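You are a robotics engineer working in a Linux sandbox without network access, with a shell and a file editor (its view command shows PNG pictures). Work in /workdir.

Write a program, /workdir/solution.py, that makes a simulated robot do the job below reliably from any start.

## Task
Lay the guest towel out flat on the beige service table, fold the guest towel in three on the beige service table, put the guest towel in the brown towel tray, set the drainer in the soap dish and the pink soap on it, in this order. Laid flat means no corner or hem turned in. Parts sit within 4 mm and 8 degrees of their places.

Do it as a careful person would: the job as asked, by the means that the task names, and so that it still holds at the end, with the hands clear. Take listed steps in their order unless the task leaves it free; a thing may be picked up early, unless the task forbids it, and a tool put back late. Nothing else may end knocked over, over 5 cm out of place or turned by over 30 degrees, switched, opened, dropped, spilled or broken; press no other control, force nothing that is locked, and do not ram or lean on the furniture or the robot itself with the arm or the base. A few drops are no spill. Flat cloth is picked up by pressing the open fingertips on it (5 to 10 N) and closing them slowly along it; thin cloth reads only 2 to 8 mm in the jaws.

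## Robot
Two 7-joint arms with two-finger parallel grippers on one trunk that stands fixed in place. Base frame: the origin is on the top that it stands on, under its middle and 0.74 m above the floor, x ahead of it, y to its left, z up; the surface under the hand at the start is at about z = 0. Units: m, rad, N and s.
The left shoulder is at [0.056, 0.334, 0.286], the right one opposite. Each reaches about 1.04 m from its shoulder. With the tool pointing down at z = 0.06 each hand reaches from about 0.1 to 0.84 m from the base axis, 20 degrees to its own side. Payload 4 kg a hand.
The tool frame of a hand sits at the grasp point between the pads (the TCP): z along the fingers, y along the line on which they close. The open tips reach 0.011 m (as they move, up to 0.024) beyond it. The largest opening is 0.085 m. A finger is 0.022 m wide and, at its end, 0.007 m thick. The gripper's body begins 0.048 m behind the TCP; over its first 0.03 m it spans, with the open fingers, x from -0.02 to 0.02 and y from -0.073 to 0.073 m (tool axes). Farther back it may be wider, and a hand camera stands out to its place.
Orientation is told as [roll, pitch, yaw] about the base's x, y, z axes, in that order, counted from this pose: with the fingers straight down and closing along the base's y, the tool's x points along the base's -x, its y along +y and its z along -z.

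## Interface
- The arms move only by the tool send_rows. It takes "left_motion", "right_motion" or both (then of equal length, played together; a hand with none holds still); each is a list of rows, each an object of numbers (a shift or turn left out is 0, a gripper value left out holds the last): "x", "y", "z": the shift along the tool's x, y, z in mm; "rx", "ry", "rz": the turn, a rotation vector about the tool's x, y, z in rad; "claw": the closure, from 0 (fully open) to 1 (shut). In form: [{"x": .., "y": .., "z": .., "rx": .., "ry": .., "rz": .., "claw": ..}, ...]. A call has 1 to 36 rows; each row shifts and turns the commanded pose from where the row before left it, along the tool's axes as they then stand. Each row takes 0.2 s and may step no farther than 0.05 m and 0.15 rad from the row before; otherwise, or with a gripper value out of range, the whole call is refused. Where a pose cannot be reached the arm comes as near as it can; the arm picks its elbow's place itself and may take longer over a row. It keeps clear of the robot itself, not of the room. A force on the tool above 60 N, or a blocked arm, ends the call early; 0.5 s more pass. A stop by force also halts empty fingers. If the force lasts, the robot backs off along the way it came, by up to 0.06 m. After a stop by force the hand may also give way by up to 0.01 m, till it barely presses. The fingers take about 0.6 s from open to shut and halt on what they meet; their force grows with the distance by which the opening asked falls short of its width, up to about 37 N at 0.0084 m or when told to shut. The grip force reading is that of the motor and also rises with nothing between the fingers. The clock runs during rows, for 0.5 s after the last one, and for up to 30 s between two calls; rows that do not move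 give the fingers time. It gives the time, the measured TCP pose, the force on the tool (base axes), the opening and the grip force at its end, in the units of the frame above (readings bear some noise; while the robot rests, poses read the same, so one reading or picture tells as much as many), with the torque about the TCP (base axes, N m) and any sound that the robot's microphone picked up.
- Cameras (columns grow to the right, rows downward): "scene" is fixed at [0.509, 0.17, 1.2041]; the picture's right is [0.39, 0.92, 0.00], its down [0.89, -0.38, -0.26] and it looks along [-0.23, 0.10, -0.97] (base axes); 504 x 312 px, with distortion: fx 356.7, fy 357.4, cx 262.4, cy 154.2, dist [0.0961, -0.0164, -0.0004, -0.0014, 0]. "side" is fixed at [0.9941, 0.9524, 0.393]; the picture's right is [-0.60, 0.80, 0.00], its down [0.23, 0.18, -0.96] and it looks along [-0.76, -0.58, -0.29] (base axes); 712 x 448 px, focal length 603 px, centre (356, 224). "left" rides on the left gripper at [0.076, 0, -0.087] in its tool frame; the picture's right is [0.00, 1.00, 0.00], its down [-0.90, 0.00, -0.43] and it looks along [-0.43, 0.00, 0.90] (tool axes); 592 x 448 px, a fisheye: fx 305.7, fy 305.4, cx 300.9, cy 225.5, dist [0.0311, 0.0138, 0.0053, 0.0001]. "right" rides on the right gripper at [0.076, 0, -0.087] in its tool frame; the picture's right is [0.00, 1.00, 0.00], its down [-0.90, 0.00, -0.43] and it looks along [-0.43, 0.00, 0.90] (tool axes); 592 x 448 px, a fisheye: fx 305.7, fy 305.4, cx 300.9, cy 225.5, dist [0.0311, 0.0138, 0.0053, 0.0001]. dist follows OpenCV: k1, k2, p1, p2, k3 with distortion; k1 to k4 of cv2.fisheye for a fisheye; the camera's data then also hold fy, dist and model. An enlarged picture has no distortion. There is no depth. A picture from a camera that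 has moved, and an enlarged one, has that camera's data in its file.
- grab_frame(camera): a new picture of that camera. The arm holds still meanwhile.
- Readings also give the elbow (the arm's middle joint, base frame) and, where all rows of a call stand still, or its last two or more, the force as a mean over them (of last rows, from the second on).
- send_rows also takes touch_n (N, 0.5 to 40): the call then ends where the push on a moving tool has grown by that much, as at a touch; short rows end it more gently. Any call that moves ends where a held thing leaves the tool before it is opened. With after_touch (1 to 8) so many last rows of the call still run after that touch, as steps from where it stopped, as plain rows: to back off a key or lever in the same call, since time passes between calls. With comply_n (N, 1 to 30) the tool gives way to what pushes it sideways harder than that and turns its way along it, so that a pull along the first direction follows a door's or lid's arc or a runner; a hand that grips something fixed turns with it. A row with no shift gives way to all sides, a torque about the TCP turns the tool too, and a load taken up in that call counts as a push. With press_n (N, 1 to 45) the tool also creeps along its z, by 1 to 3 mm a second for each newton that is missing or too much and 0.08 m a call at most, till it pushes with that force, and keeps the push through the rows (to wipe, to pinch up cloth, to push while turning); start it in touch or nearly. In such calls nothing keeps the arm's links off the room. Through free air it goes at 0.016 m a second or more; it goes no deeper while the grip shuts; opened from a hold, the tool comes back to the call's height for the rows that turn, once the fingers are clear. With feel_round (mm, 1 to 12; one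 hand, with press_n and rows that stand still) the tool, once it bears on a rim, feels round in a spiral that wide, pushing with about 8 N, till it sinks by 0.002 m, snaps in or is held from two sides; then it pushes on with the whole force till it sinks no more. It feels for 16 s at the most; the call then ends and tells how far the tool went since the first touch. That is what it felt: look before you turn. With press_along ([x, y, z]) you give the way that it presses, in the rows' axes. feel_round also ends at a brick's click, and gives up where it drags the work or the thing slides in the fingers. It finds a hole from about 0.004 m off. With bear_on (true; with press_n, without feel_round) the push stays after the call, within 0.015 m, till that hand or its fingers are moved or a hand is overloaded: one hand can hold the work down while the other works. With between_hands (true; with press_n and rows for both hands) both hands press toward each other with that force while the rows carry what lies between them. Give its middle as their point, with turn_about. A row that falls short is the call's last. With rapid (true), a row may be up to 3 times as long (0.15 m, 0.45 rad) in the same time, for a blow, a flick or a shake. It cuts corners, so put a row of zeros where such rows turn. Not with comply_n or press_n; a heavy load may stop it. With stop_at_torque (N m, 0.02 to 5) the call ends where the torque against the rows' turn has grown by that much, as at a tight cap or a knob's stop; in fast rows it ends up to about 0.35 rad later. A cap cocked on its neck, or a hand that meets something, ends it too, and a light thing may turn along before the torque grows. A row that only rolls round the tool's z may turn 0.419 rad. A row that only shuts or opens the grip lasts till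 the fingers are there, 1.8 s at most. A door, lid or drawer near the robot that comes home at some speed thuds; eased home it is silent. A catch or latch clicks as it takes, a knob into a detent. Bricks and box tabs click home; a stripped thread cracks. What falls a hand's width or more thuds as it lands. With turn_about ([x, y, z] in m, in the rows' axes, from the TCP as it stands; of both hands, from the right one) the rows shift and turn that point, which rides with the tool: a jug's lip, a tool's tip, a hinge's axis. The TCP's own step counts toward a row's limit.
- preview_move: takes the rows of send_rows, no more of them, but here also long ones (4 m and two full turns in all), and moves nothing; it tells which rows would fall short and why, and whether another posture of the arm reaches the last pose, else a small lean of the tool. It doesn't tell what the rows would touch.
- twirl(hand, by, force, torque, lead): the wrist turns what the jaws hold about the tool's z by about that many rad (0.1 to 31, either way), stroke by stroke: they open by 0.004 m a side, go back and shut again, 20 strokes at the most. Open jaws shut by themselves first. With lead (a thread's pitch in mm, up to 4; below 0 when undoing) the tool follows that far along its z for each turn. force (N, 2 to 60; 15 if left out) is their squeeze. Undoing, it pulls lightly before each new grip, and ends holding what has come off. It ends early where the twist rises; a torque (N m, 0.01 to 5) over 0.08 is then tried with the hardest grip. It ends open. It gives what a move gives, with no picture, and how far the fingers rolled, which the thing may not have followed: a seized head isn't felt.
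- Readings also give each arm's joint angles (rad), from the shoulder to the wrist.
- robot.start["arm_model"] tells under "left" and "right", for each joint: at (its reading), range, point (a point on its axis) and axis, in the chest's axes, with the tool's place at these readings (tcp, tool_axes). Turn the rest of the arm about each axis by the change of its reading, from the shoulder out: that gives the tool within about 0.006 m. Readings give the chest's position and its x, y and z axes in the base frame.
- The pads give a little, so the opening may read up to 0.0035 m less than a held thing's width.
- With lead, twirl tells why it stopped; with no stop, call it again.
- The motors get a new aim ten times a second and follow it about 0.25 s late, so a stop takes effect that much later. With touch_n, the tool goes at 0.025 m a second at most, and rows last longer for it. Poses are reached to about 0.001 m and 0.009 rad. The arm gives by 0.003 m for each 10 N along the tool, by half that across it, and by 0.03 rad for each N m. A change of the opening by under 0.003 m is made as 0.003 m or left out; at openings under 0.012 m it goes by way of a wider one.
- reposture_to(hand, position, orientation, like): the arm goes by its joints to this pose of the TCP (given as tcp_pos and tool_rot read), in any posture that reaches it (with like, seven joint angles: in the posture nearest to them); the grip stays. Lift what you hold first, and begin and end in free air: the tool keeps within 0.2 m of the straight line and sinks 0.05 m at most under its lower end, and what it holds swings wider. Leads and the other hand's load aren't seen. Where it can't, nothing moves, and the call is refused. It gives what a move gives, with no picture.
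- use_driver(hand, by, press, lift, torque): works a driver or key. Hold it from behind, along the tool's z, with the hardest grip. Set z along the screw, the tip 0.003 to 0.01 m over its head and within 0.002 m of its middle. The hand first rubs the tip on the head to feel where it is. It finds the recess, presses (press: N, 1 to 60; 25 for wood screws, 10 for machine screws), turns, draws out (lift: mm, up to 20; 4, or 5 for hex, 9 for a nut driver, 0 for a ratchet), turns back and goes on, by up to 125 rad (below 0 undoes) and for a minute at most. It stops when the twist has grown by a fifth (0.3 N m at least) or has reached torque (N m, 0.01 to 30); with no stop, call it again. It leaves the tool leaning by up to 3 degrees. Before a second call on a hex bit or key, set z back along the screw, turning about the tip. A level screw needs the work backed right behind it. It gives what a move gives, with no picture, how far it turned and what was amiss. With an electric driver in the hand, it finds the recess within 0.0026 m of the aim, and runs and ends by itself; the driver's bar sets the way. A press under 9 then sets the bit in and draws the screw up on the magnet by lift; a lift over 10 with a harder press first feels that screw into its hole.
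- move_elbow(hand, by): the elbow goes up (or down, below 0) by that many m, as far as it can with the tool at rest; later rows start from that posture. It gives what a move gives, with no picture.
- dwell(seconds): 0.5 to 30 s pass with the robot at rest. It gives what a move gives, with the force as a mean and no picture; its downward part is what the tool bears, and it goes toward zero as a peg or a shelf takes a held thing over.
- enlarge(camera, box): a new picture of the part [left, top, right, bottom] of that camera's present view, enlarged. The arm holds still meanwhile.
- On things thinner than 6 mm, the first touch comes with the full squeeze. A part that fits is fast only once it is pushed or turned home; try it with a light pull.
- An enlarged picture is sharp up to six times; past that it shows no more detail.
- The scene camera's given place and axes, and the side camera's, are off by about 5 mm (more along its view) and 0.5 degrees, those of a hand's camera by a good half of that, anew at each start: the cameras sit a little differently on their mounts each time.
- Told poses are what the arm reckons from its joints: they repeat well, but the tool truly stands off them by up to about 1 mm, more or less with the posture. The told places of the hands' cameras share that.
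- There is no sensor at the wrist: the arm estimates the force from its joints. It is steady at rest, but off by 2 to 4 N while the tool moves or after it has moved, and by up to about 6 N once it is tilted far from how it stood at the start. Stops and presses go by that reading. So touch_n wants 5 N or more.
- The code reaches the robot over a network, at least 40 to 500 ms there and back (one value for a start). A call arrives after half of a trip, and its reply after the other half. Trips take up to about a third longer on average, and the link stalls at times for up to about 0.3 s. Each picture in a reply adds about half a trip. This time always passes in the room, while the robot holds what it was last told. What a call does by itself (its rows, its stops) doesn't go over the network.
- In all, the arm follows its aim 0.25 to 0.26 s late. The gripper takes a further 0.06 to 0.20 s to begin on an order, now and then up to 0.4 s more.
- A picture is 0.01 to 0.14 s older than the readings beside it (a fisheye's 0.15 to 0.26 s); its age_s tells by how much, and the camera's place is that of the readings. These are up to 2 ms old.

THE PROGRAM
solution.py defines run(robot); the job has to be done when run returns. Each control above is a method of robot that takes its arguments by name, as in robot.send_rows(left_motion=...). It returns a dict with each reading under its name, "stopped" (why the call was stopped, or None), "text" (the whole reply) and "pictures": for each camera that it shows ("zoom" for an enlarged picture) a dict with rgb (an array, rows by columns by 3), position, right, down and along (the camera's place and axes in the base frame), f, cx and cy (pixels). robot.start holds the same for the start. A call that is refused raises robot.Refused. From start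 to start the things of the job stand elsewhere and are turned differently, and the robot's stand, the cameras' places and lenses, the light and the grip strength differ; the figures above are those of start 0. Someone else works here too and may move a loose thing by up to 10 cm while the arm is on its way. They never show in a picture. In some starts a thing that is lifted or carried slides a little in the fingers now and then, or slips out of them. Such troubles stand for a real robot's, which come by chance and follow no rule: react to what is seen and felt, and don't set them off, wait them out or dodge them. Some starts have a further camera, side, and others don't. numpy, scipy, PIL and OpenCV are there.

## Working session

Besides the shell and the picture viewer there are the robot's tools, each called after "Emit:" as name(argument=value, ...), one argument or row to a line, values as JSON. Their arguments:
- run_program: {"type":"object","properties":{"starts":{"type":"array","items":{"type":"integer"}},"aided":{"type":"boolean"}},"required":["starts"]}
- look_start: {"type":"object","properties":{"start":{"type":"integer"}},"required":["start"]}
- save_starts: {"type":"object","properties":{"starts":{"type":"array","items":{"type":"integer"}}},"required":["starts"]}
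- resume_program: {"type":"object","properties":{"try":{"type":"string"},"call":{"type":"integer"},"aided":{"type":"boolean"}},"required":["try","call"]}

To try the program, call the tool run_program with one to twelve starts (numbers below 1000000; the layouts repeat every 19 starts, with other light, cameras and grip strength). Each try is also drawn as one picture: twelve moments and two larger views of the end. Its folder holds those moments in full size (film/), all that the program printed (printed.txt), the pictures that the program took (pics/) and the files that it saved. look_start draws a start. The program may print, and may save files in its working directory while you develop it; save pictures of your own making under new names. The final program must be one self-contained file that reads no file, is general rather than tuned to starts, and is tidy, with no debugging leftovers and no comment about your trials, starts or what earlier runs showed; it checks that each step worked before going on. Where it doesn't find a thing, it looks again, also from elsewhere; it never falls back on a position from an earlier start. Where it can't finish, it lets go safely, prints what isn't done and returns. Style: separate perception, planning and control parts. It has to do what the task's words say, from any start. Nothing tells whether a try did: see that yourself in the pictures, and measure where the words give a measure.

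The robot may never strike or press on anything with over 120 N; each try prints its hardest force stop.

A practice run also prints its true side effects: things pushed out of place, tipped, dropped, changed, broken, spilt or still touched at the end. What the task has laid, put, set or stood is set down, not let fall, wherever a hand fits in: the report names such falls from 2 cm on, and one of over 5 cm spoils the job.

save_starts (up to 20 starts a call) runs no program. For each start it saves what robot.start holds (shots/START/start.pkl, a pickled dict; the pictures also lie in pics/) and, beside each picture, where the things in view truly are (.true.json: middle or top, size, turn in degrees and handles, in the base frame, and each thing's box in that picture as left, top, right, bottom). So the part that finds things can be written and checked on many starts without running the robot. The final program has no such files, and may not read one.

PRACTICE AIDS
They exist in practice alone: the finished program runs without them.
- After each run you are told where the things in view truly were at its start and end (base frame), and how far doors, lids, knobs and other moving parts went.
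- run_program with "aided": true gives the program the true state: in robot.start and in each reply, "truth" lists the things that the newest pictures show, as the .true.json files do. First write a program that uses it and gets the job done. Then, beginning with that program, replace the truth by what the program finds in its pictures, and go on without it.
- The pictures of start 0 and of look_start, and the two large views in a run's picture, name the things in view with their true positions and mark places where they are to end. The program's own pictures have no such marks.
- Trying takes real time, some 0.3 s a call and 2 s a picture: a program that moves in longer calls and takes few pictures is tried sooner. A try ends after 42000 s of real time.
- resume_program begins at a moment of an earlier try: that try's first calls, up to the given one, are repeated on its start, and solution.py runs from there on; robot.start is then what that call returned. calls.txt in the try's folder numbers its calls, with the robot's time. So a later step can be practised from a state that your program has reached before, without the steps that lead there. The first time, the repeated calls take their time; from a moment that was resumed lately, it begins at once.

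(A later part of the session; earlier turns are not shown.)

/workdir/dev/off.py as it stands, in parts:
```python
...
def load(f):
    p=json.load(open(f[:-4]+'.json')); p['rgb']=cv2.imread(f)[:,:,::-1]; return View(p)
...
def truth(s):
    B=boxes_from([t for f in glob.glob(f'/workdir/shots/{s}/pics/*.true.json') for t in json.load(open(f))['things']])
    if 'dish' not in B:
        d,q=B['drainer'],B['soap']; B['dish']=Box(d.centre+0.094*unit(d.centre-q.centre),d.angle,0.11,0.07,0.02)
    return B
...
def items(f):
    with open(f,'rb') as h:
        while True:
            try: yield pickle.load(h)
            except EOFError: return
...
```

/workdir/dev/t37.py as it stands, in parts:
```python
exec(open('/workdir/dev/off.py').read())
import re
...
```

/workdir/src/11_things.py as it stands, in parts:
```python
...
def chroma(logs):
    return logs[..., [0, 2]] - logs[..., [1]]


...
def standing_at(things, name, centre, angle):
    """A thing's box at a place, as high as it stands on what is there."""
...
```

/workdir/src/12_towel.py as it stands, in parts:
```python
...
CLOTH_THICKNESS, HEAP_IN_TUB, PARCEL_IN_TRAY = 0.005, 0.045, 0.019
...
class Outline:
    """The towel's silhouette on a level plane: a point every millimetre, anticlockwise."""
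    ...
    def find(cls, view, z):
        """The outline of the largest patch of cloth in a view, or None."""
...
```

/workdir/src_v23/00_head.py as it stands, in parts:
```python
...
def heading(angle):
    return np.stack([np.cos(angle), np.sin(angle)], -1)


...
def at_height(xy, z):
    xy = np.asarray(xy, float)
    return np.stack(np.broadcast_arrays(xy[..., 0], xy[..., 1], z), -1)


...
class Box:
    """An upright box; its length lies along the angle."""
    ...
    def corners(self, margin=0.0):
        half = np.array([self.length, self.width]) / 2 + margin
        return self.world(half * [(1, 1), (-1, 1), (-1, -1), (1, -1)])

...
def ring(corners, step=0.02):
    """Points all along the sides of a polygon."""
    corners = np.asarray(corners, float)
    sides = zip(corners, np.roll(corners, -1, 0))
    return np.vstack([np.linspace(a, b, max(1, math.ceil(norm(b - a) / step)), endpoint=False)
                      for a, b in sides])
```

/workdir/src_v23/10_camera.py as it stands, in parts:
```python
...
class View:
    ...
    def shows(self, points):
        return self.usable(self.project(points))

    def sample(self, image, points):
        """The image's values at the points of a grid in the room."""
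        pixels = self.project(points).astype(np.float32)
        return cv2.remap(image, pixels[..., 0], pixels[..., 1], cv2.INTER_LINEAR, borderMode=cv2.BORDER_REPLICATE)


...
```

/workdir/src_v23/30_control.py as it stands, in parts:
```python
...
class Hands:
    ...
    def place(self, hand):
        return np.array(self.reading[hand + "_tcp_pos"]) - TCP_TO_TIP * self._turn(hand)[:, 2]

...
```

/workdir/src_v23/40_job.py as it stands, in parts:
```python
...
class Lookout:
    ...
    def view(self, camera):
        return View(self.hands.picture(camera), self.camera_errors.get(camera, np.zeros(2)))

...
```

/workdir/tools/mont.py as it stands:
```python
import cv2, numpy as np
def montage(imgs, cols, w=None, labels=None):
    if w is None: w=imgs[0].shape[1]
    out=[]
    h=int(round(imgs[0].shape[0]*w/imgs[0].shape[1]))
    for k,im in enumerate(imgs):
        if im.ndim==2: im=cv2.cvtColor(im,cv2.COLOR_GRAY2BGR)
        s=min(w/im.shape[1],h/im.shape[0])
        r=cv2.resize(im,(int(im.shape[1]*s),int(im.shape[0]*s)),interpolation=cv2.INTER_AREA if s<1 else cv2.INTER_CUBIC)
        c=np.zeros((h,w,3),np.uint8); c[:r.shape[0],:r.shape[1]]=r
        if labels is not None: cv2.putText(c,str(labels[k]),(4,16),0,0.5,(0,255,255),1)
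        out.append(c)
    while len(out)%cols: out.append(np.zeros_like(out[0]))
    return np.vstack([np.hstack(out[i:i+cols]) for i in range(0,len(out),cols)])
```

View /workdir/view/m.jpg

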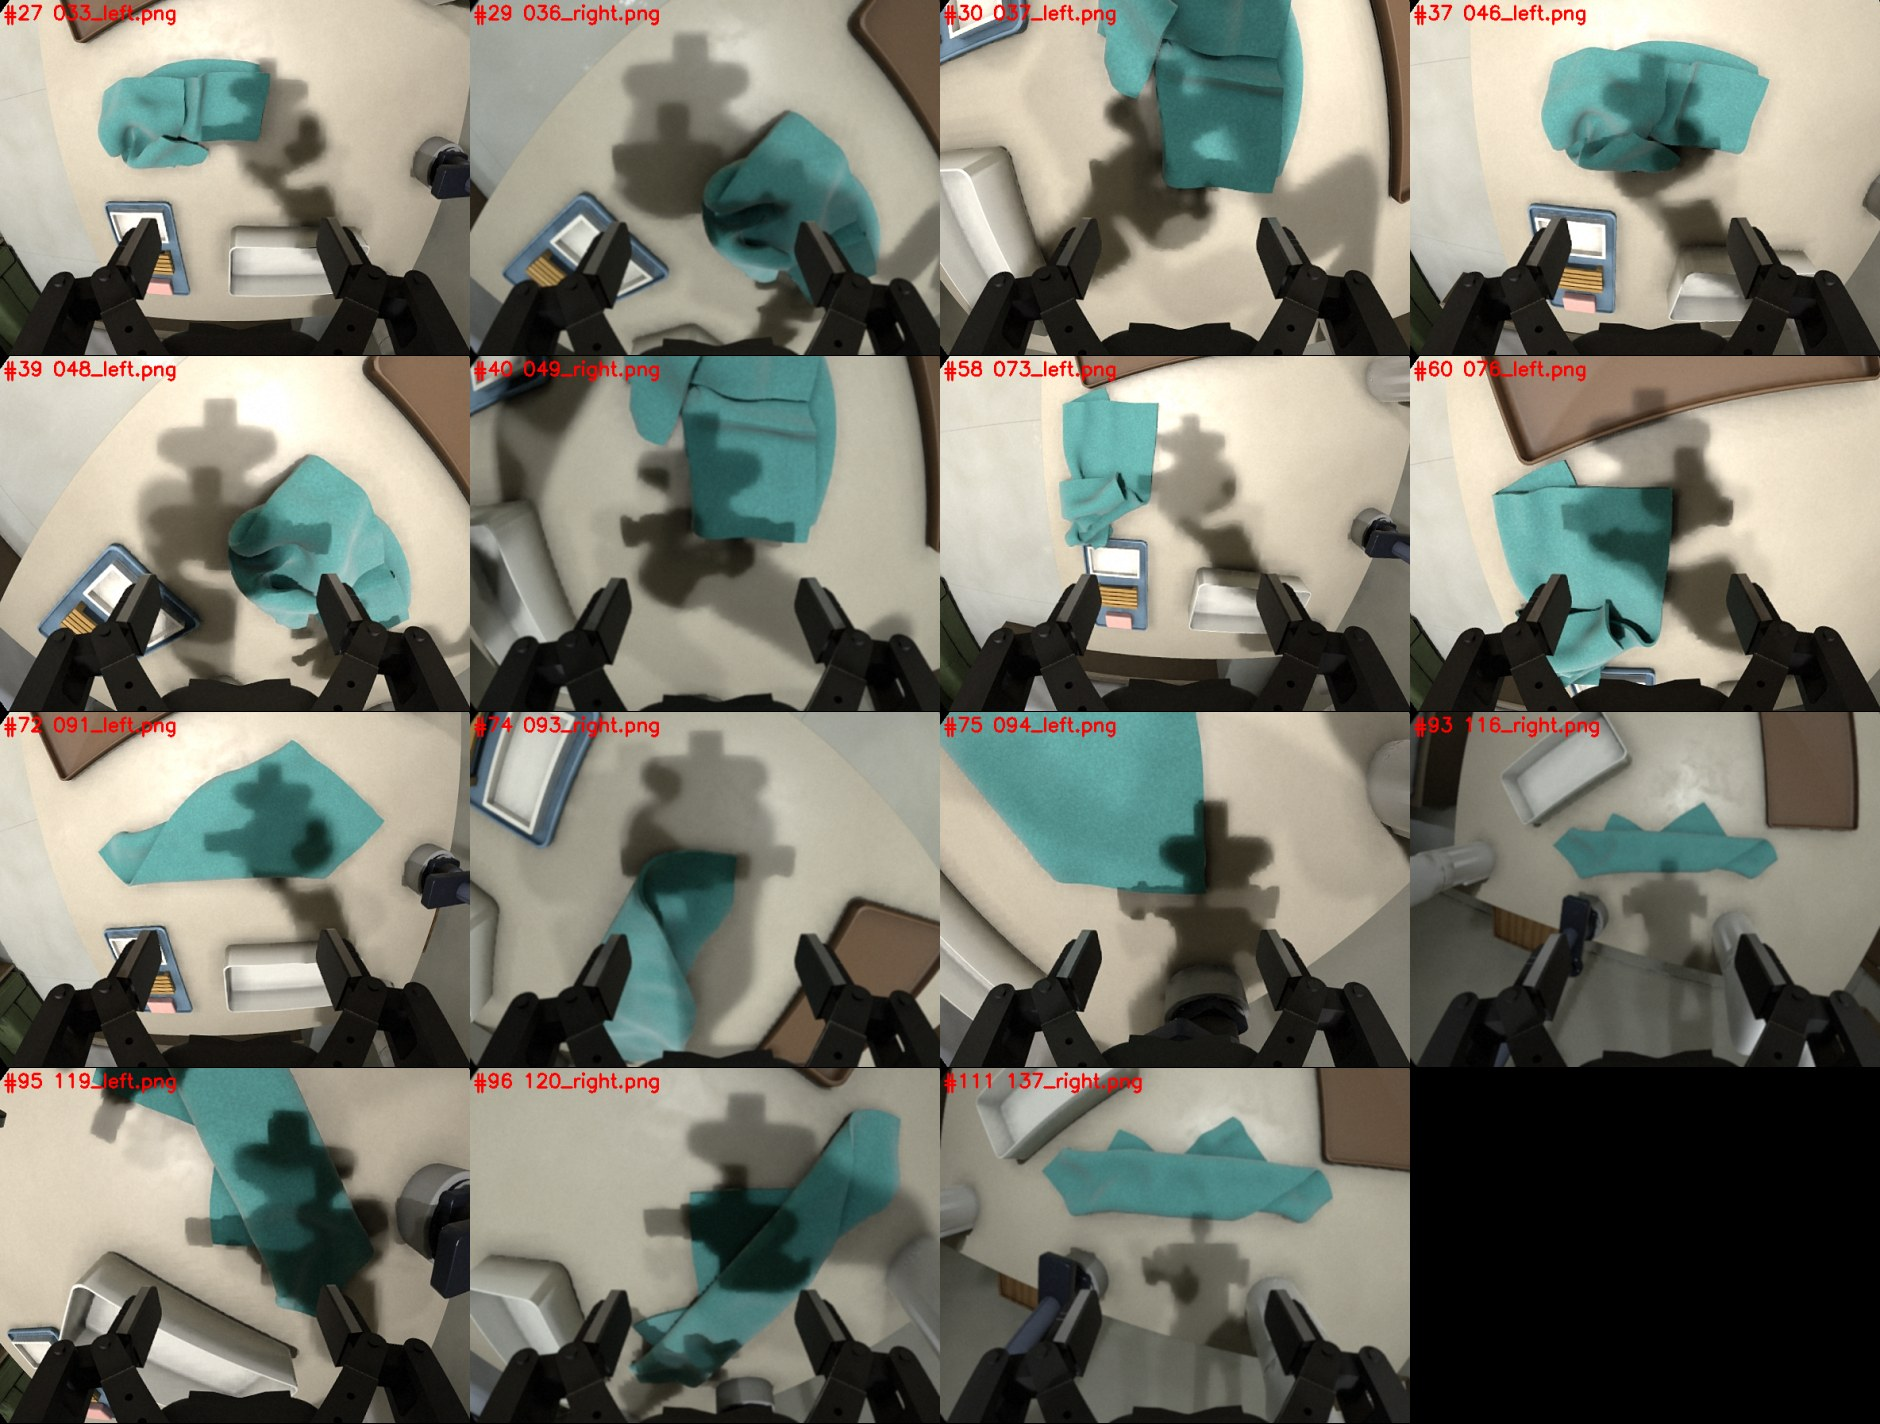

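```bash
cd /workdir; cp -r src src_v24; cp solution.py dev/solution_v24.txt; cat dev/dbg.py; cat dev/off.py; cat > dev/probe.py <<'EOF'
import numpy as np
def run(robot):
    for k, v in robot.start.items():
        if k not in ("pictures", "arm_model", "text", "truth"):
            print(k, v)
    for cam in ("scene", "side", "left", "right"):
        try:
            robot.grab_frame(camera=cam)
        except Exception as e:
            print(cam, e)
EOF
cp dev/probe.py solution.py
```

```text
import os, time, json, pickle, traceback
np.set_printoptions(precision=3, suppress=True, linewidth=170)
T0 = time.time()
START = int(os.getcwd().split('start')[-1]) if 'start' in os.getcwd() else -1
TRUTH = {}
CALLS = [0]
LAST = {'C': np.zeros((4, 3))}
def log(*a):
    with open('log.txt', 'a') as f: print(*a, file=f)
def keep(*a):
    with open('data.pkl', 'ab') as f: pickle.dump(a, f)
def note_truth(reply):
    T = reply.get('truth') or []
    for t in (T['things'] if isinstance(T, dict) else T): TRUTH[t['name']] = t
def hook(cls, name):
    def deco(f):
        old = getattr(cls, name)
        setattr(cls, name, lambda self, *a, **k: f(old, self, *a, **k))
    return deco
@hook(Hands, '_call')
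def _(old, self, name, **kw):
    reply = old(self, name, **kw); CALLS[0] += 1; note_truth(reply); return reply
@hook(Job, '__init__')
def _(old, self, robot):
    note_truth(robot.start); old(self, robot); LAST['job'] = self
def true_boxes():
    out = {}
    for n, t in TRUTH.items():
        if n=='laundry tub': out['tub']=Box(np.array(t['centre'][:2]),math.radians(t['yaw']-90),0.26,0.135,0.065)
        if n=='towel tray': out['towel tray']=Box(np.array(t['top'][:2]),math.radians(t['yaw']-90),0.35,0.23,0.022)
        if n=='soap tray': out['soap tray']=Box(np.array(t['centre'][:2]),math.radians(t['yaw']),0.26,0.14,0.012)
        for a,b in (('soap dish','dish'),('soap drainer','drainer'),('guest soap','soap')):
            if n==a: out[b]=Box(np.array(t['centre'][:2]),math.radians(t['yaw']),*SIZES[b][:2],t.get('foot_top_z',[0,0.004+SIZES[b][2]])[1])
    return out
def err(box, name):
    t = true_boxes().get(name)
    if t is None or box is None: return None
    return f"err mm {(box.centre-t.centre)*1e3} deg {math.degrees(nearest_turn(box.angle-t.angle,0)):.1f} top {(box.top-t.top)*1e3:.1f}"
def top_picture(view, centre, half=0.3, res=0.0015):
    n = int(2*half/res); X, Y = np.meshgrid(centre[0]+half-res*np.arange(n), centre[1]+half-res*np.arange(n), indexing='ij')
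    im = view.sample(view.rgb, np.stack([X, Y, 0*X+0.005], -1))[..., ::-1].astype(np.uint8).copy()
    return im, lambda p: (int(round((centre[1]+half-p[1])/res)), int(round((centre[0]+half-p[0])/res)))
def save_top():
    cv2.imwrite(f"top_{LAST['n']:02d}.jpg", LAST['im'])
_find_box0 = find_box
def find_box(view, name, shape, reach):
    box, match = _find_box0(view, name, shape, reach)
    log(f"   find [{CALLS[0]}] {name} h {view.place[2]:.2f} match {match:.2f}", box.centre, err(box, name)); keep('find', CALLS[0], name, (shape.centre, shape.angle, shape.top), reach, dict(TRUTH))
    return box, match
@hook(Lookout, 'locate')
def _(old, self, name):
    b = old(self, name); log(f"LOCATE [{CALLS[0]}] {name}", b.centre, err(b, name)); return b
@hook(Lookout, 'inspect')
def _(old, self, hand, name):
    b = old(self, hand, name); log(f"INSPECT [{CALLS[0]}] t={self.hands.reading['t']} {name}", err(b, name), self.camera_errors); return b
@hook(Lookout, 'see_towel')
def _(old, self, *a):
    o = old(self, *a); t = TRUTH.get('guest towel', {}); C = np.array(t.get('own_corners', np.zeros((4,3)))); LAST['C'] = C; W = LAST['job'].towel
    log(f"[{CALLS[0]}] t={self.hands.reading['t']} wall={time.time()-T0:.0f} folds {W.folds} area {o.area:.4f} box {o.box.length:.3f}x{o.box.width:.3f}", 'open', t.get('lies_open'), 'top', t.get('top_z'), 'sides', norm(C-np.roll(C,-1,0)), 'cz', C[:,2], 'FLAT' if o.is_flat() else '', {k: round(float(self.things[k].distance(o.points).min()), 3) for k in STANDING} if o.is_flat() else '')
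    LAST['im'], LAST['px'] = top_picture(o.view, o.box.centre); LAST['n'] = LAST.get('n', -1)+1
    for k, c in enumerate(C):
        if t: cv2.circle(LAST['im'], LAST['px'](c), 3, (0,0,255), -1); cv2.putText(LAST['im'], str(k), LAST['px'](c+[0.005,-0.005,0]), 0, 0.45, (0,0,255), 1)
    cv2.putText(LAST['im'], f"s{START} #{CALLS[0]} f{W.folds} {t.get('lies_open','')} {o.box.length:.3f}x{o.box.width:.3f}", (4,16), 0, 0.55, (0,0,0), 2)
    keep('see', CALLS[0], LAST['n'], t, W.last_held, o.points, W.folds, W.inward)
    if not W.folds:
        for tip in o.tips():
            cv2.putText(LAST['im'], f"{tip.crispness:.1f}"[1:], LAST['px'](tip.place-0.02*tip.inward+[-0.006,0.01]), 0, 0.5, (255,0,0), 2)
    save_top(); return o
@hook(TowelWork, '_is_neat')
def _(old, self, towel):
    r = old(self, towel); box = towel.rectangle(self.inward); flap = towel.flap_length(self.inward, 4.0 if self.stowings else 3.0)
    log(f"     NEAT {r} folds {self.folds} L {box.length:.3f} W {box.width:.3f} dev {np.abs(box.distance(towel.points)).max():.3f} flap {flap} leeway {self.leeway} tray {self.things['towel tray'].distance(towel.points).max():.3f}")
    return r
@hook(TowelWork, '_take_hold')
def _(old, self, towel, plan):
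    grips = [Grip(p[0, XY], p[0, YAW], gap=p[0, GAP]) for p in plan['touch'].values()]
    for x in grips: cv2.line(LAST['im'], LAST['px'](x.spot-x.gap/2*normal(heading(x.along))), LAST['px'](x.spot+x.gap/2*normal(heading(x.along))), (255,0,255) if 'pull' in plan else (0,255,255), 2)
    save_top(); log('     take', 'corner dist', [norm(LAST['C'][:, :2]-x.spot).min().round(3).item() for x in grips], {h[0]: (p[0,:6], plan['carry'][h][-1,:6]) for h, p in plan['touch'].items()})
    plan = old(self, towel, plan)
    log('     lifted', [(self.hands.opening(h), self.hands.reading[h+'_grasp_force']) for h in plan['touch']]); return plan
for _name in ('_fold', '_spread', '_stow', '_bring_within_reach'):
    @hook(TowelWork, _name)
    def _(old, self, *a, _name=_name):
        log('  >', _name, f'[{CALLS[0]}]'); return old(self, *a)
@hook(SoapWork, '_transfer')
def _(old, self, name, place, **k):
    log('  > transfer', name, k, f'[{CALLS[0]}]'); old(self, name, place, **k)
@hook(SoapWork, '_grip')
def _(old, self, name, plan):
    h = self.hand; log('     grip plan', plan['touch'][h][0], 'put', plan['put'][h][0]); old(self, name, plan)
    log('     gripped', self.hands.opening(h), self.hands.reading[h+'_grasp_force'], (self.hands.place(h)-plan['touch'][h][0,:3])*1e3)
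@hook(Hands, 'lower')
def _(old, self, hand, target):
    r = old(self, hand, target); log(f'     lower [{CALLS[0]}] {hand} {r:.4f}', self.reading['stopped'], self.reading[hand+'_wrist_force']); return r
@hook(Hands, 'pinch')
def _(old, self, hands, *a, **k):
    z = [round(float(self.place(h)[Z]),4) for h in hands]; t = self.reading['t']; old(self, hands, *a, **k)
    log(f'     pinch [{CALLS[0]}] touch z', *z, 'dt', round(self.reading['t']-t,1), [(float(self.place(h)[Z].round(4)), self.opening(h), self.reading[h+'_grasp_force']) for h in hands])
@hook(Hands, 'feel')
def _(old, self, ends, *a, **k):
    d = norm(self.place('left')-self.place('right')); r = old(self, ends, *a, **k)
    if min(np.atleast_2d(p)[-1][Z] for p in ends.values()) > 0.1:
        log(f'     pull [{CALLS[0]}] {d:.3f} ->', norm(self.place('left')-self.place('right')).round(3), self.reading['stopped'], [(self.opening(h), self.reading[h+'_wrist_force']) for h in HANDS])
    return r
@hook(Hands, '_send')
def _(old, self, rows, **k):
    op = {h: (self.opening(h), self.reading[h+'_grasp_force']) for h in rows if self.aim[h][GAP] == 0 and rows[h][-1][GAP] > 0}
    if op: log(f'     release [{CALLS[0]}]', op)
    r = old(self, rows, **k); miss = max(norm(p[-1][:3]-self.place(h)) for h, p in rows.items())
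    if not k and (r['stopped'] or miss > 0.012): log(f'     !! [{CALLS[0]}] miss {miss:.3f}', r['stopped'], {h: (p[-1], self.opening(h), self.reading[h+'_wrist_force']) for h, p in rows.items()}, r['text'][:700].replace('\n', ' | '))
    return r
@hook(Hands, 'tighten')
def _(old, self, hands):
    c = CALLS[0]; t = self.reading['t']; old(self, hands)
    if CALLS[0] > c: log('     tighten calls', CALLS[0]-c, 'dt', round(self.reading['t']-t,1), [(self.opening(h), self.reading[h+'_grasp_force']) for h in hands])
@hook(Job, 'let_go')
def _(old, self):
    log(f'LETGO [{CALLS[0]}]', traceback.format_exc().strip().split('\n')[-1], {h: self.hands.opening(h) for h in HANDS}); old(self)
    B = true_boxes()
    if all(k in B for k in SMALL): log('  STATE', {a: ((B[a].centre-B[b].centre)*1e3, round(math.degrees(nearest_turn(B[a].angle-B[b].angle,0)),1), B[a].top) for a, b in (('drainer','dish'),('soap','drainer'))}, 'wall', round(time.time()-T0), 'cpu', round(time.process_time()))
import glob,json,sys,time,pickle
src=''.join(open(f).read() for f in sorted(glob.glob('/workdir/src/*.py'))); exec(compile(src,'sol','exec'))
np.set_printoptions(precision=3,suppress=True,linewidth=170)
def load(f):
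    p=json.load(open(f[:-4]+'.json')); p['rgb']=cv2.imread(f)[:,:,::-1]; return View(p)
def boxes_from(T):
    out={}
    for t in T:
        n=t['name']
        if n=='laundry tub': out['tub']=Box(np.array(t['centre'][:2]),math.radians(t['yaw']-90),0.26,0.135,0.065)
        if n=='towel tray': out['towel tray']=Box(np.array(t['top'][:2]),math.radians(t['yaw']-90),0.35,0.23,0.022)
        if n=='soap tray': out['soap tray']=Box(np.array(t['centre'][:2]),math.radians(t['yaw']),0.26,0.14,0.012)
        for a,b in (('soap dish','dish'),('soap drainer','drainer'),('guest soap','soap')):
            if n==a: out[b]=Box(np.array(t['centre'][:2]),math.radians(t['yaw']),*SIZES[b][:2],t.get('foot_top_z',[0,0.004+SIZES[b][2]])[1])
    return out
def truth(s):
    B=boxes_from([t for f in glob.glob(f'/workdir/shots/{s}/pics/*.true.json') for t in json.load(open(f))['things']])
    if 'dish' not in B:
        d,q=B['drainer'],B['soap']; B['dish']=Box(d.centre+0.094*unit(d.centre-q.centre),d.angle,0.11,0.07,0.02)
    return B
class FakeHands:
    def __init__(s,start):
        s.robot=type('R',(),{'start':start}); s.aim={h:rest_pose(h) for h in HANDS}; s.q={}
    def joints(s,h): return s.q[h]
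def planner(s):
    h=FakeHands(pickle.load(open(f'/workdir/shots/{s}/start.pkl','rb'))); p=Planner(h,truth(s)); h.q=dict(p.rest_joints); return p
def outline_of(corners):
    P=ring(corners,0.001)
    if cross(P,np.roll(P,-1,0)).sum()<0: P=P[::-1]
    return Outline(P,0.005,type('V',(),{'shows':staticmethod(lambda p: np.ones(len(p),bool))}))
def items(f):
    with open(f,'rb') as h:
        while True:
            try: yield pickle.load(h)
            except EOFError: return
def looks(run,starts=None):
    """(start, call, truth, held, view) for each towel look"""
    for d in sorted(glob.glob(f'/workdir/runs/{run:03d}_*')):
        s=int(d.split('start')[-1])
        if starts and s not in starts: continue
        calls=[l.split() for l in open(d+'/calls.txt') if l[0].isdigit()]
        grabs=[int(c[0]) for c in calls if c[3]=='grab_frame']
        F=[f for f in sorted(glob.glob(d+'/pics/*.png')) if not f.split('/')[-1].startswith('000') and 'zoom' not in f]
        for it in items(d+'/data.pkl'):
            if it[0]=='see': yield s,it[1],it[3],it[4],F[grabs.index(it[1])]
def finds(run,starts=None):
    """(start, call, name, shape, reach, true boxes, file) for each find_box"""
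    for d in sorted(glob.glob(f'/workdir/runs/{run:03d}_*')):
        s=int(d.split('start')[-1])
        if starts and s not in starts: continue
        calls=[l.split() for l in open(d+'/calls.txt') if l[0].isdigit()]
        grabs=[int(c[0]) for c in calls if c[3]=='grab_frame']
        F=[f for f in sorted(glob.glob(d+'/pics/*.png')) if not f.split('/')[-1].startswith('000') and 'zoom' not in f]
        for it in items(d+'/data.pkl'):
            if it[0]=='find':
                n=it[2]; yield s,it[1],n,Box(it[3][0],it[3][1],*SIZES[n][:2],it[3][2]),it[4],boxes_from(it[5].values()),F[grabs.index(it[1])]
```

Emit:
resume_program(
  try="024_start1020",
  call=84,
)

```text
start 1020: the program ran to its end; ended at 188 s after 4 calls; force stops 1, the hardest at 64 N; side effects: laundry tub was pushed out of place; guest towel is still touched; picture: runs/025_start1020/film.png
truly, at the start (base frame, m): guest towel middle [0.291, 0.197, 0.024], its own corners [[0.406, 0.15, 0.007], [0.396, 0.255, 0.007], [0.189, 0.267, 0.024], [0.163, 0.145, 0.048]], 26% lying open; beige service table top [0.33, -0.15, 0.0], turned 90.0 degrees; towel tray top [0.501, -0.38, 0.004], turned 108.0 degrees; soap drainer middle [0.58, 0.214, 0.014], turned 180.0 degrees; guest soap middle [0.58, 0.294, 0.015], turned 180.0 degrees; soap tray middle [0.58, 0.2, 0.006], turned 90.0 degrees; soap dish middle [0.58, 0.12, 0.012], turned 180.0 degrees; laundry tub middle [0.29, 0.199, 0.033], turned 86.0 degrees
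truly, at the end (base frame, m): guest towel middle [0.187, -0.109, 0.027], its own corners [[0.238, 0.007, 0.003], [0.121, 0.13, 0.066], [0.305, -0.175, 0.003], [0.254, -0.351, 0.038]], 33% lying open; beige service table top [0.33, -0.15, 0.0], turned 90.0 degrees; towel tray top [0.501, -0.38, 0.004], turned 108.0 degrees; soap drainer middle [0.58, 0.215, 0.014], turned -180.0 degrees; guest soap middle [0.58, 0.295, 0.015], turned -180.0 degrees; laundry tub middle [0.31, 0.107, 0.053], turned 41.0 degrees; brown towel tray middle [0.501, -0.38, 0.011], turned 108.0 degrees
stopped stopped in row 14 (left hand): the force on the tool passed its limit at 64 N (the readings are from after the stop); the commanded pose is now the measured one
t 187.7
left_tcp_pos [0.1253, 0.119, 0.0834]
left_tool_rot [-0.007, -0.179, 1.84]
left_wrist_force [1.2, -1.8, 0.2]
left_wrist_torque [0.0, 0.06, -0.11]
left_opening 0.0044
left_grasp_force 22.3
left_joint angles [1.22, 0.377, -0.075, 2.367, 0.066, 0.579, -0.047]
left_elbow [0.1178, 0.1871, 0.6769]
right_tcp_pos [0.2537, -0.3477, 0.0626]
right_tool_rot [-0.006, -0.492, 1.833]
right_wrist_force [0.5, 3.3, 0.2]
right_wrist_torque [-0.28, 0.3, -0.05]
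right_opening 0.0048
right_grasp_force 23.2
right_joint angles [-0.876, 0.588, -0.354, 2.391, -0.271, 0.567, -0.511]
right_elbow [0.204, -0.5119, 0.637]
left joints allow a turn about the tool's z of [4.712, -4.189]
right joints allow a turn about the tool's z of [4.014, -5.76]
chest position [-0.0003, -0.0001, 0.2858]
chest axes [[1.0, -0.0002, 0.0], [0.0002, 1.0, 0.0], [0.0, 0.0, 1.0]]
stops so far 1, the hardest at 64 N
stopped in row 14 (left hand) the force on the tool passed its limit at 64 N (the readings are from after the stop); the commanded pose is now the measured one
```

```bash
cd /workdir; cp dev/solution_v24.txt solution.py; ls runs/025_start1020/pics; python3 - <<'EOF'
import sys,glob; sys.path.insert(0,'tools')
from mont import *
F=sorted(glob.glob('runs/025_start1020/pics/*.png'))[-4:]
print(F)
cv2.imwrite('view/m.jpg',montage([cv2.imread(f) for f in F],2,900),[1,88])
EOF
```

```text
108_scene.json
108_scene.png
109_side.json
109_side.png
110_left.json
110_left.png
111_right.json
111_right.png
['runs/025_start1020/pics/108_scene.png', 'runs/025_start1020/pics/109_side.png', 'runs/025_start1020/pics/110_left.png', 'runs/025_start1020/pics/111_right.png']
```

View /workdir/view/m.jpg

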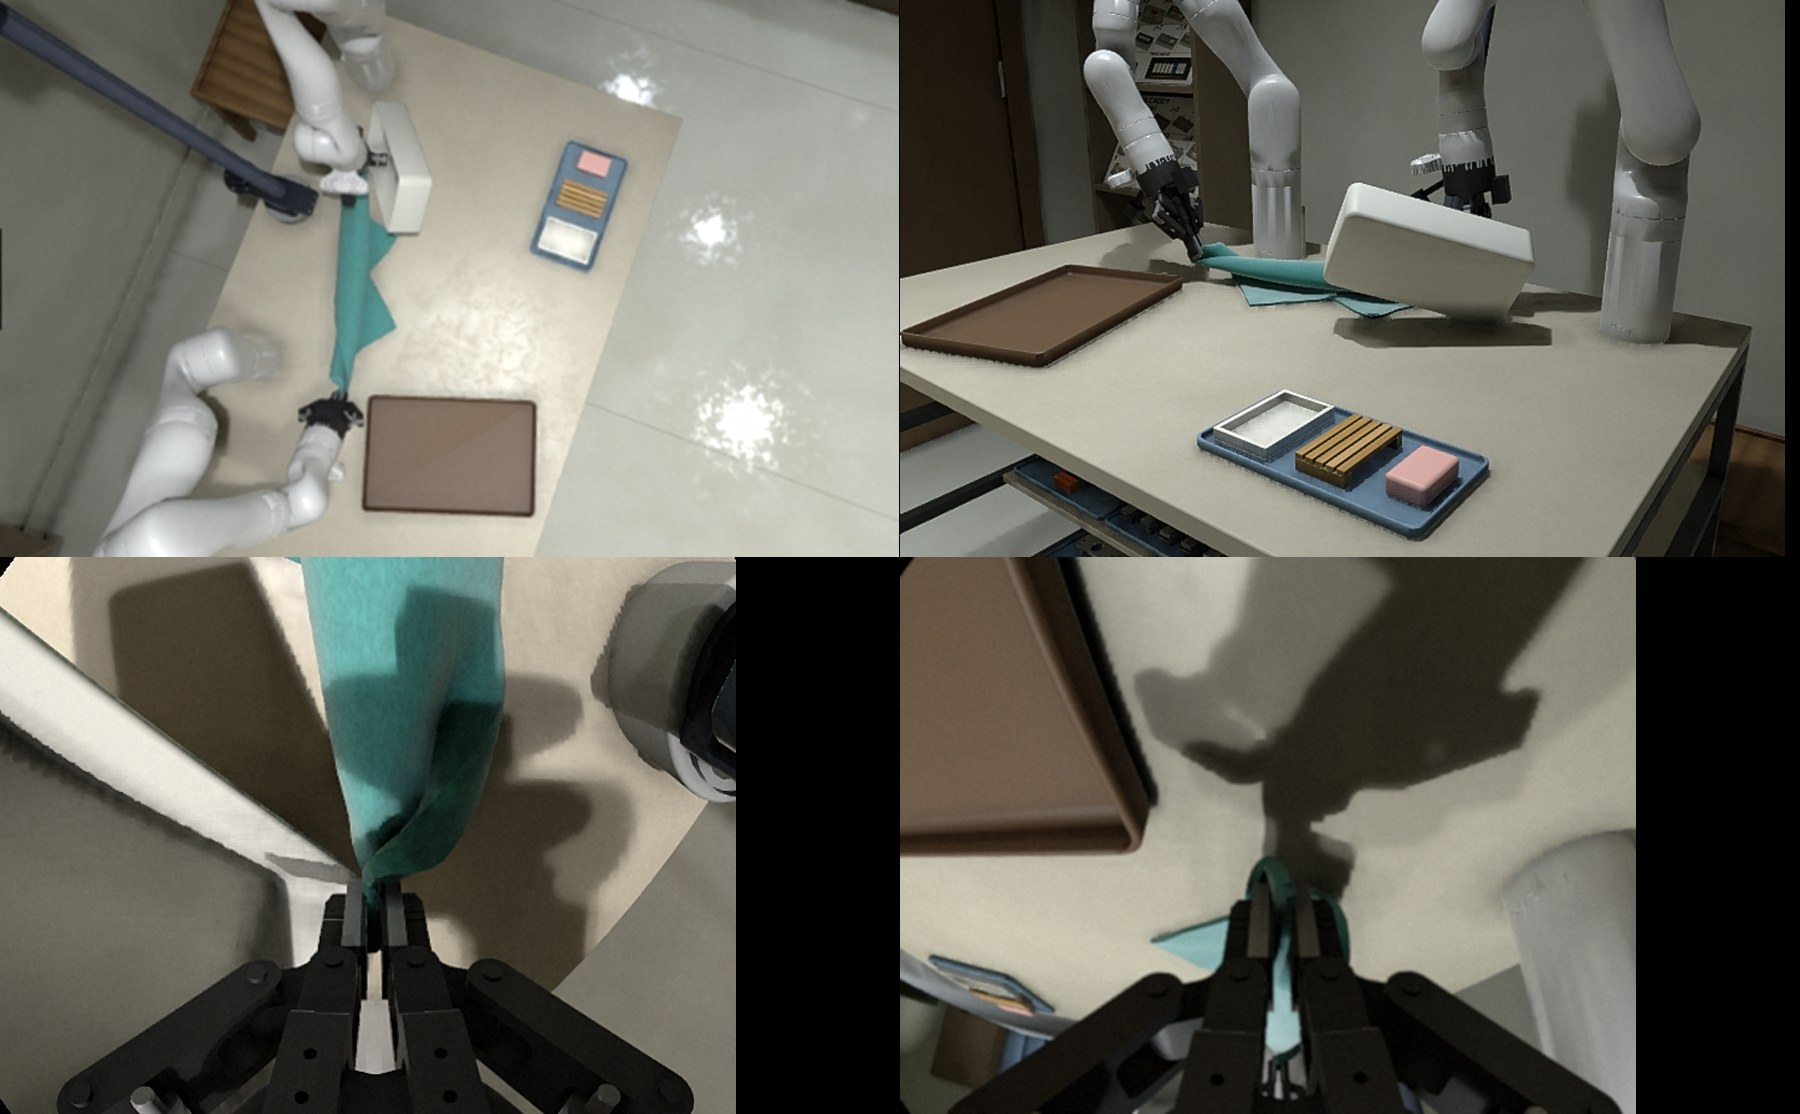

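```bash
cd /workdir; cat > dev/t_tub.py <<'EOF'
exec(open('/workdir/dev/off.py').read())
d='runs/024_start1020'
calls=[l.split() for l in open(d+'/calls.txt') if l[0].isdigit()]; grabs=[c for c in calls if c[3]=='grab_frame']
F=[f for f in sorted(glob.glob(d+'/pics/*.png'),key=lambda f:int(f.split('/')[-1].split('_')[0])) if not f.split('/')[-1].startswith('000')]
def top_picture(view, centre, z, half=0.25, res=0.001):
    n = int(2*half/res); X, Y = np.meshgrid(centre[0]+half-res*np.arange(n), centre[1]+half-res*np.arange(n), indexing='ij')
    im = view.sample(view.rgb, np.stack([X, Y, 0*X+z], -1))[..., ::-1].astype(np.uint8).copy()
    return im, lambda p: (int(round((centre[1]+half-p[1])/res)), int(round((centre[0]+half-p[0])/res)))
true=Box(np.array([0.29,0.199]),math.radians(86-90),0.26,0.135,0.065)
ims=[]
for c,f in zip(grabs,F):
    if int(c[0]) in (5,13,15,27,37,58,72):
        v=load(f)
        if int(c[0])<14:
            o=Outline.find(v,HEAP_IN_TUB); est=standing_at({},'tub',o.box.centre,o.box.angle); print(c[0],est, o.box)
        im,px=top_picture(v,true.centre,0.065)
        for b,col in ((true,(0,255,0)),(est,(0,0,255))):
            cv2.polylines(im,[np.array([px(p) for p in b.corners()])],True,col,1)
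        cv2.putText(im,c[0],(4,24),0,0.8,(0,0,255),2); ims.append(im)
sys.path.insert(0,'tools'); from mont import montage
cv2.imwrite('view/m.jpg',montage(ims,4,470),[1,88])
EOF
python3 dev/t_tub.py
```

```text
5 Box(centre=array([0.294, 0.203]), angle=3.070735790678818, length=0.26, width=0.135, top=0.065) Box(centre=array([0.294, 0.203]), angle=3.070735790678818, length=0.2518919110298157, width=0.13077379763126373, top=0.0)
13 Box(centre=array([0.297, 0.202]), angle=3.068753067247254, length=0.26, width=0.135, top=0.065) Box(centre=array([0.297, 0.202]), angle=3.068753067247254, length=0.25493982434272766, width=0.13084332644939423, top=0.0)
```

View /workdir/view/m.jpg

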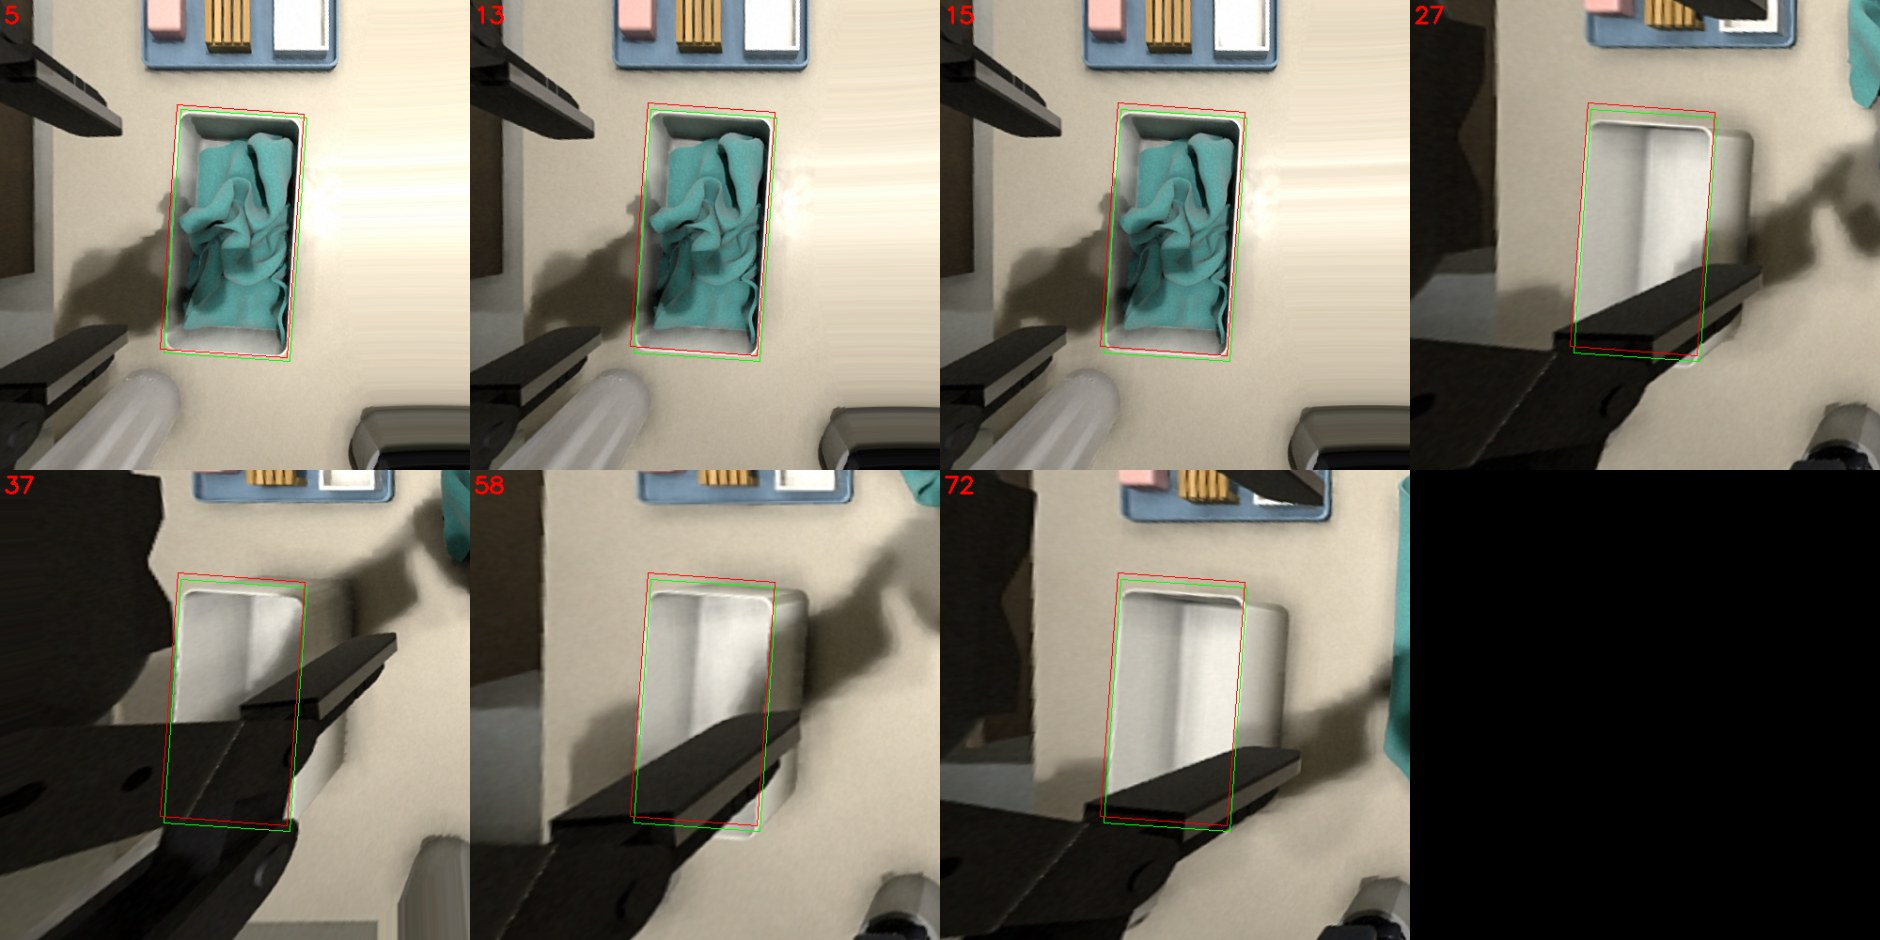

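```bash
cd /workdir; ls runs | sed 's/_start.*//' | uniq -c | tr '\n' ' '; ls shots | tr '\n' ' '; du -sh runs; nproc; cat tools/mont.py; ls dev tools; python3 - <<'EOF'
import json,glob
f=glob.glob('shots/3/pics/*scene*.true.json')[0]
for t in json.load(open(f))['things']: print(t)
EOF
```

```text
      1 002       1 003       1 004       1 005       1 006       1 007       2 008       4 009       4 010      12 011       6 012      12 013      12 014       6 015      12 016       9 017      12 018       1 019      12 020       1 021      12 022      12 023      12 024       1 025 0 1 10 11 12 13 14 15 16 17 18 2 3 4 5 6 7 8 9 2.7G	runs
2
import cv2, numpy as np
def montage(imgs, cols, w=None, labels=None):
    if w is None: w=imgs[0].shape[1]
    out=[]
    h=int(round(imgs[0].shape[0]*w/imgs[0].shape[1]))
    for k,im in enumerate(imgs):
        if im.ndim==2: im=cv2.cvtColor(im,cv2.COLOR_GRAY2BGR)
        s=min(w/im.shape[1],h/im.shape[0])
        r=cv2.resize(im,(int(im.shape[1]*s),int(im.shape[0]*s)),interpolation=cv2.INTER_AREA if s<1 else cv2.INTER_CUBIC)
        c=np.zeros((h,w,3),np.uint8); c[:r.shape[0],:r.shape[1]]=r
        if labels is not None: cv2.putText(c,str(labels[k]),(4,16),0,0.5,(0,255,255),1)
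        out.append(c)
    while len(out)%cols: out.append(np.zeros_like(out[0]))
    return np.vstack([np.hstack(out[i:i+cols]) for i in range(0,len(out),cols)])
dev:
base.py
base2.py
dbg.py
dbg_old.py
e1.py
e2.py
e3.py
e4.py
e5.py
e6.py
e7.py
e8.py
kin.py
off.py
probe.py
r1.py
r2.py
r3.py
r4.py
r5.py
r6.py
r7.pkl
r7.py
solution_v23.txt
solution_v24.txt
t1.py
t10.py
t11.py
t12.py
t13.py
t14.py
t15.py
t16.py
t17.py
t18.py
t19.py
t2.py
t20.py
t21.py
t22.py
t23.py
t24.py
t25.py
t26.py
t27.py
t28.py
t29.py
t3.py
t30.py
t31.py
t32.py
t33.py
t34.py
t35.py
t36.py
t37.py
t4.py
t5.py
t6.py
t7.py
t8.py
t9.py
t_tub.py

tools:
ends.py
f2.py
folds.py
late.py
mont.py
pics.py
plain.py
seq.py
top.py
tops.py
{'name': 'guest towel', 'centre': [0.264, 0.175, 0.024], 'corners': [[0.184, 0.282, 0.031], [0.125, 0.176, 0.048], [0.355, 0.081, 0.023], [0.383, 0.188, 0.007]], 'top_z': 0.062, 'own_corners': [[0.352, 0.087, 0.007], [0.383, 0.188, 0.007], [0.196, 0.279, 0.024], [0.125, 0.176, 0.048]], 'lies_open': 0.27, 'box': [279, 78, 313, 140]}
{'name': 'beige service table', 'top': [0.33, -0.15, 0.0], 'size': [1.2, 0.78], 'yaw': 90.0}
{'name': 'towel tray', 'top': [0.495, -0.434, 0.004], 'size': [0.222, 0.342], 'yaw': 105.0}
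{'name': 'soap drainer', 'centre': [0.58, 0.214, 0.014], 'size': [0.097, 0.057, 0.02], 'yaw': 180.0, 'tilt': 0, 'foot_top_z': [0.004, 0.024], 'box': [331, 166, 359, 197]}
{'name': 'guest soap', 'centre': [0.58, 0.294, 0.015], 'size': [0.066, 0.042, 0.022], 'yaw': 180.0, 'tilt': 0, 'foot_top_z': [0.004, 0.026], 'box': [355, 161, 374, 183]}
{'name': 'laundry tub', 'centre': [0.264, 0.177, 0.033], 'size': [0.135, 0.26, 0.065], 'yaw': 64.0, 'tilt': 0, 'foot_top_z': [0.0, 0.065], 'box': [277, 75, 316, 145]}
{'name': 'soap dish', 'centre': [0.58, 0.12, 0.012], 'size': [0.11, 0.07, 0.016], 'yaw': 180.0, 'tilt': 0, 'foot_top_z': [0.004, 0.02], 'box': [305, 175, 338, 211]}
{'name': 'soap tray', 'centre': [0.58, 0.2, 0.006], 'size': [0.26, 0.14, 0.012], 'yaw': 90.0, 'tilt': 0, 'foot_top_z': [0.0, 0.012], 'box': [300, 153, 382, 216]}
```

```bash
cd /workdir; cat > dev/tubdata.py <<'EOF'
exec(open('/workdir/dev/off.py').read())
sys.path.insert(0,'/workdir/tools'); from mont import montage
def grabs_of(d):
    calls=[l.split() for l in open(d+'/calls.txt') if l[0].isdigit()]; grabs=[c for c in calls if c[3]=='grab_frame']
    F=[f for f in sorted(glob.glob(d+'/pics/*.png'),key=lambda f:int(f.split('/')[-1].split('_')[0])) if not f.split('/')[-1].startswith('000')]
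    return [(int(c[0]),f) for c,f in zip(grabs,F)]
def true_tub(s):
    try: return truth(s%19)['tub']
    except KeyError: return None
def top_picture(view, centre, z, half=0.25, res=0.001, image=None):
    n = int(2*half/res); X, Y = np.meshgrid(centre[0]+half-res*np.arange(n), centre[1]+half-res*np.arange(n), indexing='ij')
    im = view.sample(view.rgb if image is None else image, np.stack([X, Y, 0*X+z], -1))
    im = (im[..., ::-1] if im.ndim==3 else np.dstack([im]*3)).clip(0,255).astype(np.uint8).copy()
    return im, lambda p: (int(round((centre[1]+half-p[1])/res)), int(round((centre[0]+half-p[0])/res)))
EOF
cat > dev/t_tub2.py <<'EOF'
exec(open('/workdir/dev/tubdata.py').read())
print({s:(None if true_tub(s) is None else true_tub(s).centre) for s in range(19)})
ims=[]
for d in sorted(glob.glob('runs/02[34]_*'))[::2]:
    s=int(d.split('start')[-1]); t=true_tub(s)
    if t is None: continue
    for c,f in grabs_of(d):
        if c>24 and 'scene' not in f:
            v=load(f)
            if v.shows(at_height(ring(t.corners(0.01)),0.065)).mean()>0.95 and v.place[2]>0.25:
                im,px=top_picture(v,t.centre,0.065,0.22)
                logs=np.log(cv2.GaussianBlur(v.rgb,(0,0),0.8)+6); red=logs[...,0]
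                unclipped = red < red.max() - 0.03
                tint = chroma(logs) - np.median(chroma(logs)[unclipped & (red >= np.median(red[unclipped]))], 0)
                im2,_=top_picture(v,t.centre,0.065,0.22,image=(128+600*(tint@heading(2.0))).astype(np.float32))
                cv2.putText(im,f'{s} {c}',(4,24),0,0.8,(0,0,255),2); ims+=[im,im2]
                break
cv2.imwrite('view/m.jpg',montage(ims,6,310),[1,88])
EOF
python3 dev/t_tub2.py
```

```text
{0: array([0.075, 0.529]), 1: array([0.287, 0.185]), 2: array([0.277, 0.203]), 3: array([0.264, 0.177]), 4: array([0.322, 0.197]), 5: array([0.467, 0.401]), 6: array([0.315, 0.209]), 7: array([0.306, 0.188]), 8: array([0.208, 0.143]), 9: array([0.447, 0.402]), 10: array([0.294, 0.191]), 11: array([0.35, 0.19]), 12: array([0.299, 0.202]), 13: array([0.29 , 0.199]), 14: array([0.331, 0.216]), 15: array([0.319, 0.194]), 16: array([0.294, 0.197]), 17: array([0.303, 0.209]), 18: array([0.254, 0.205])}
```

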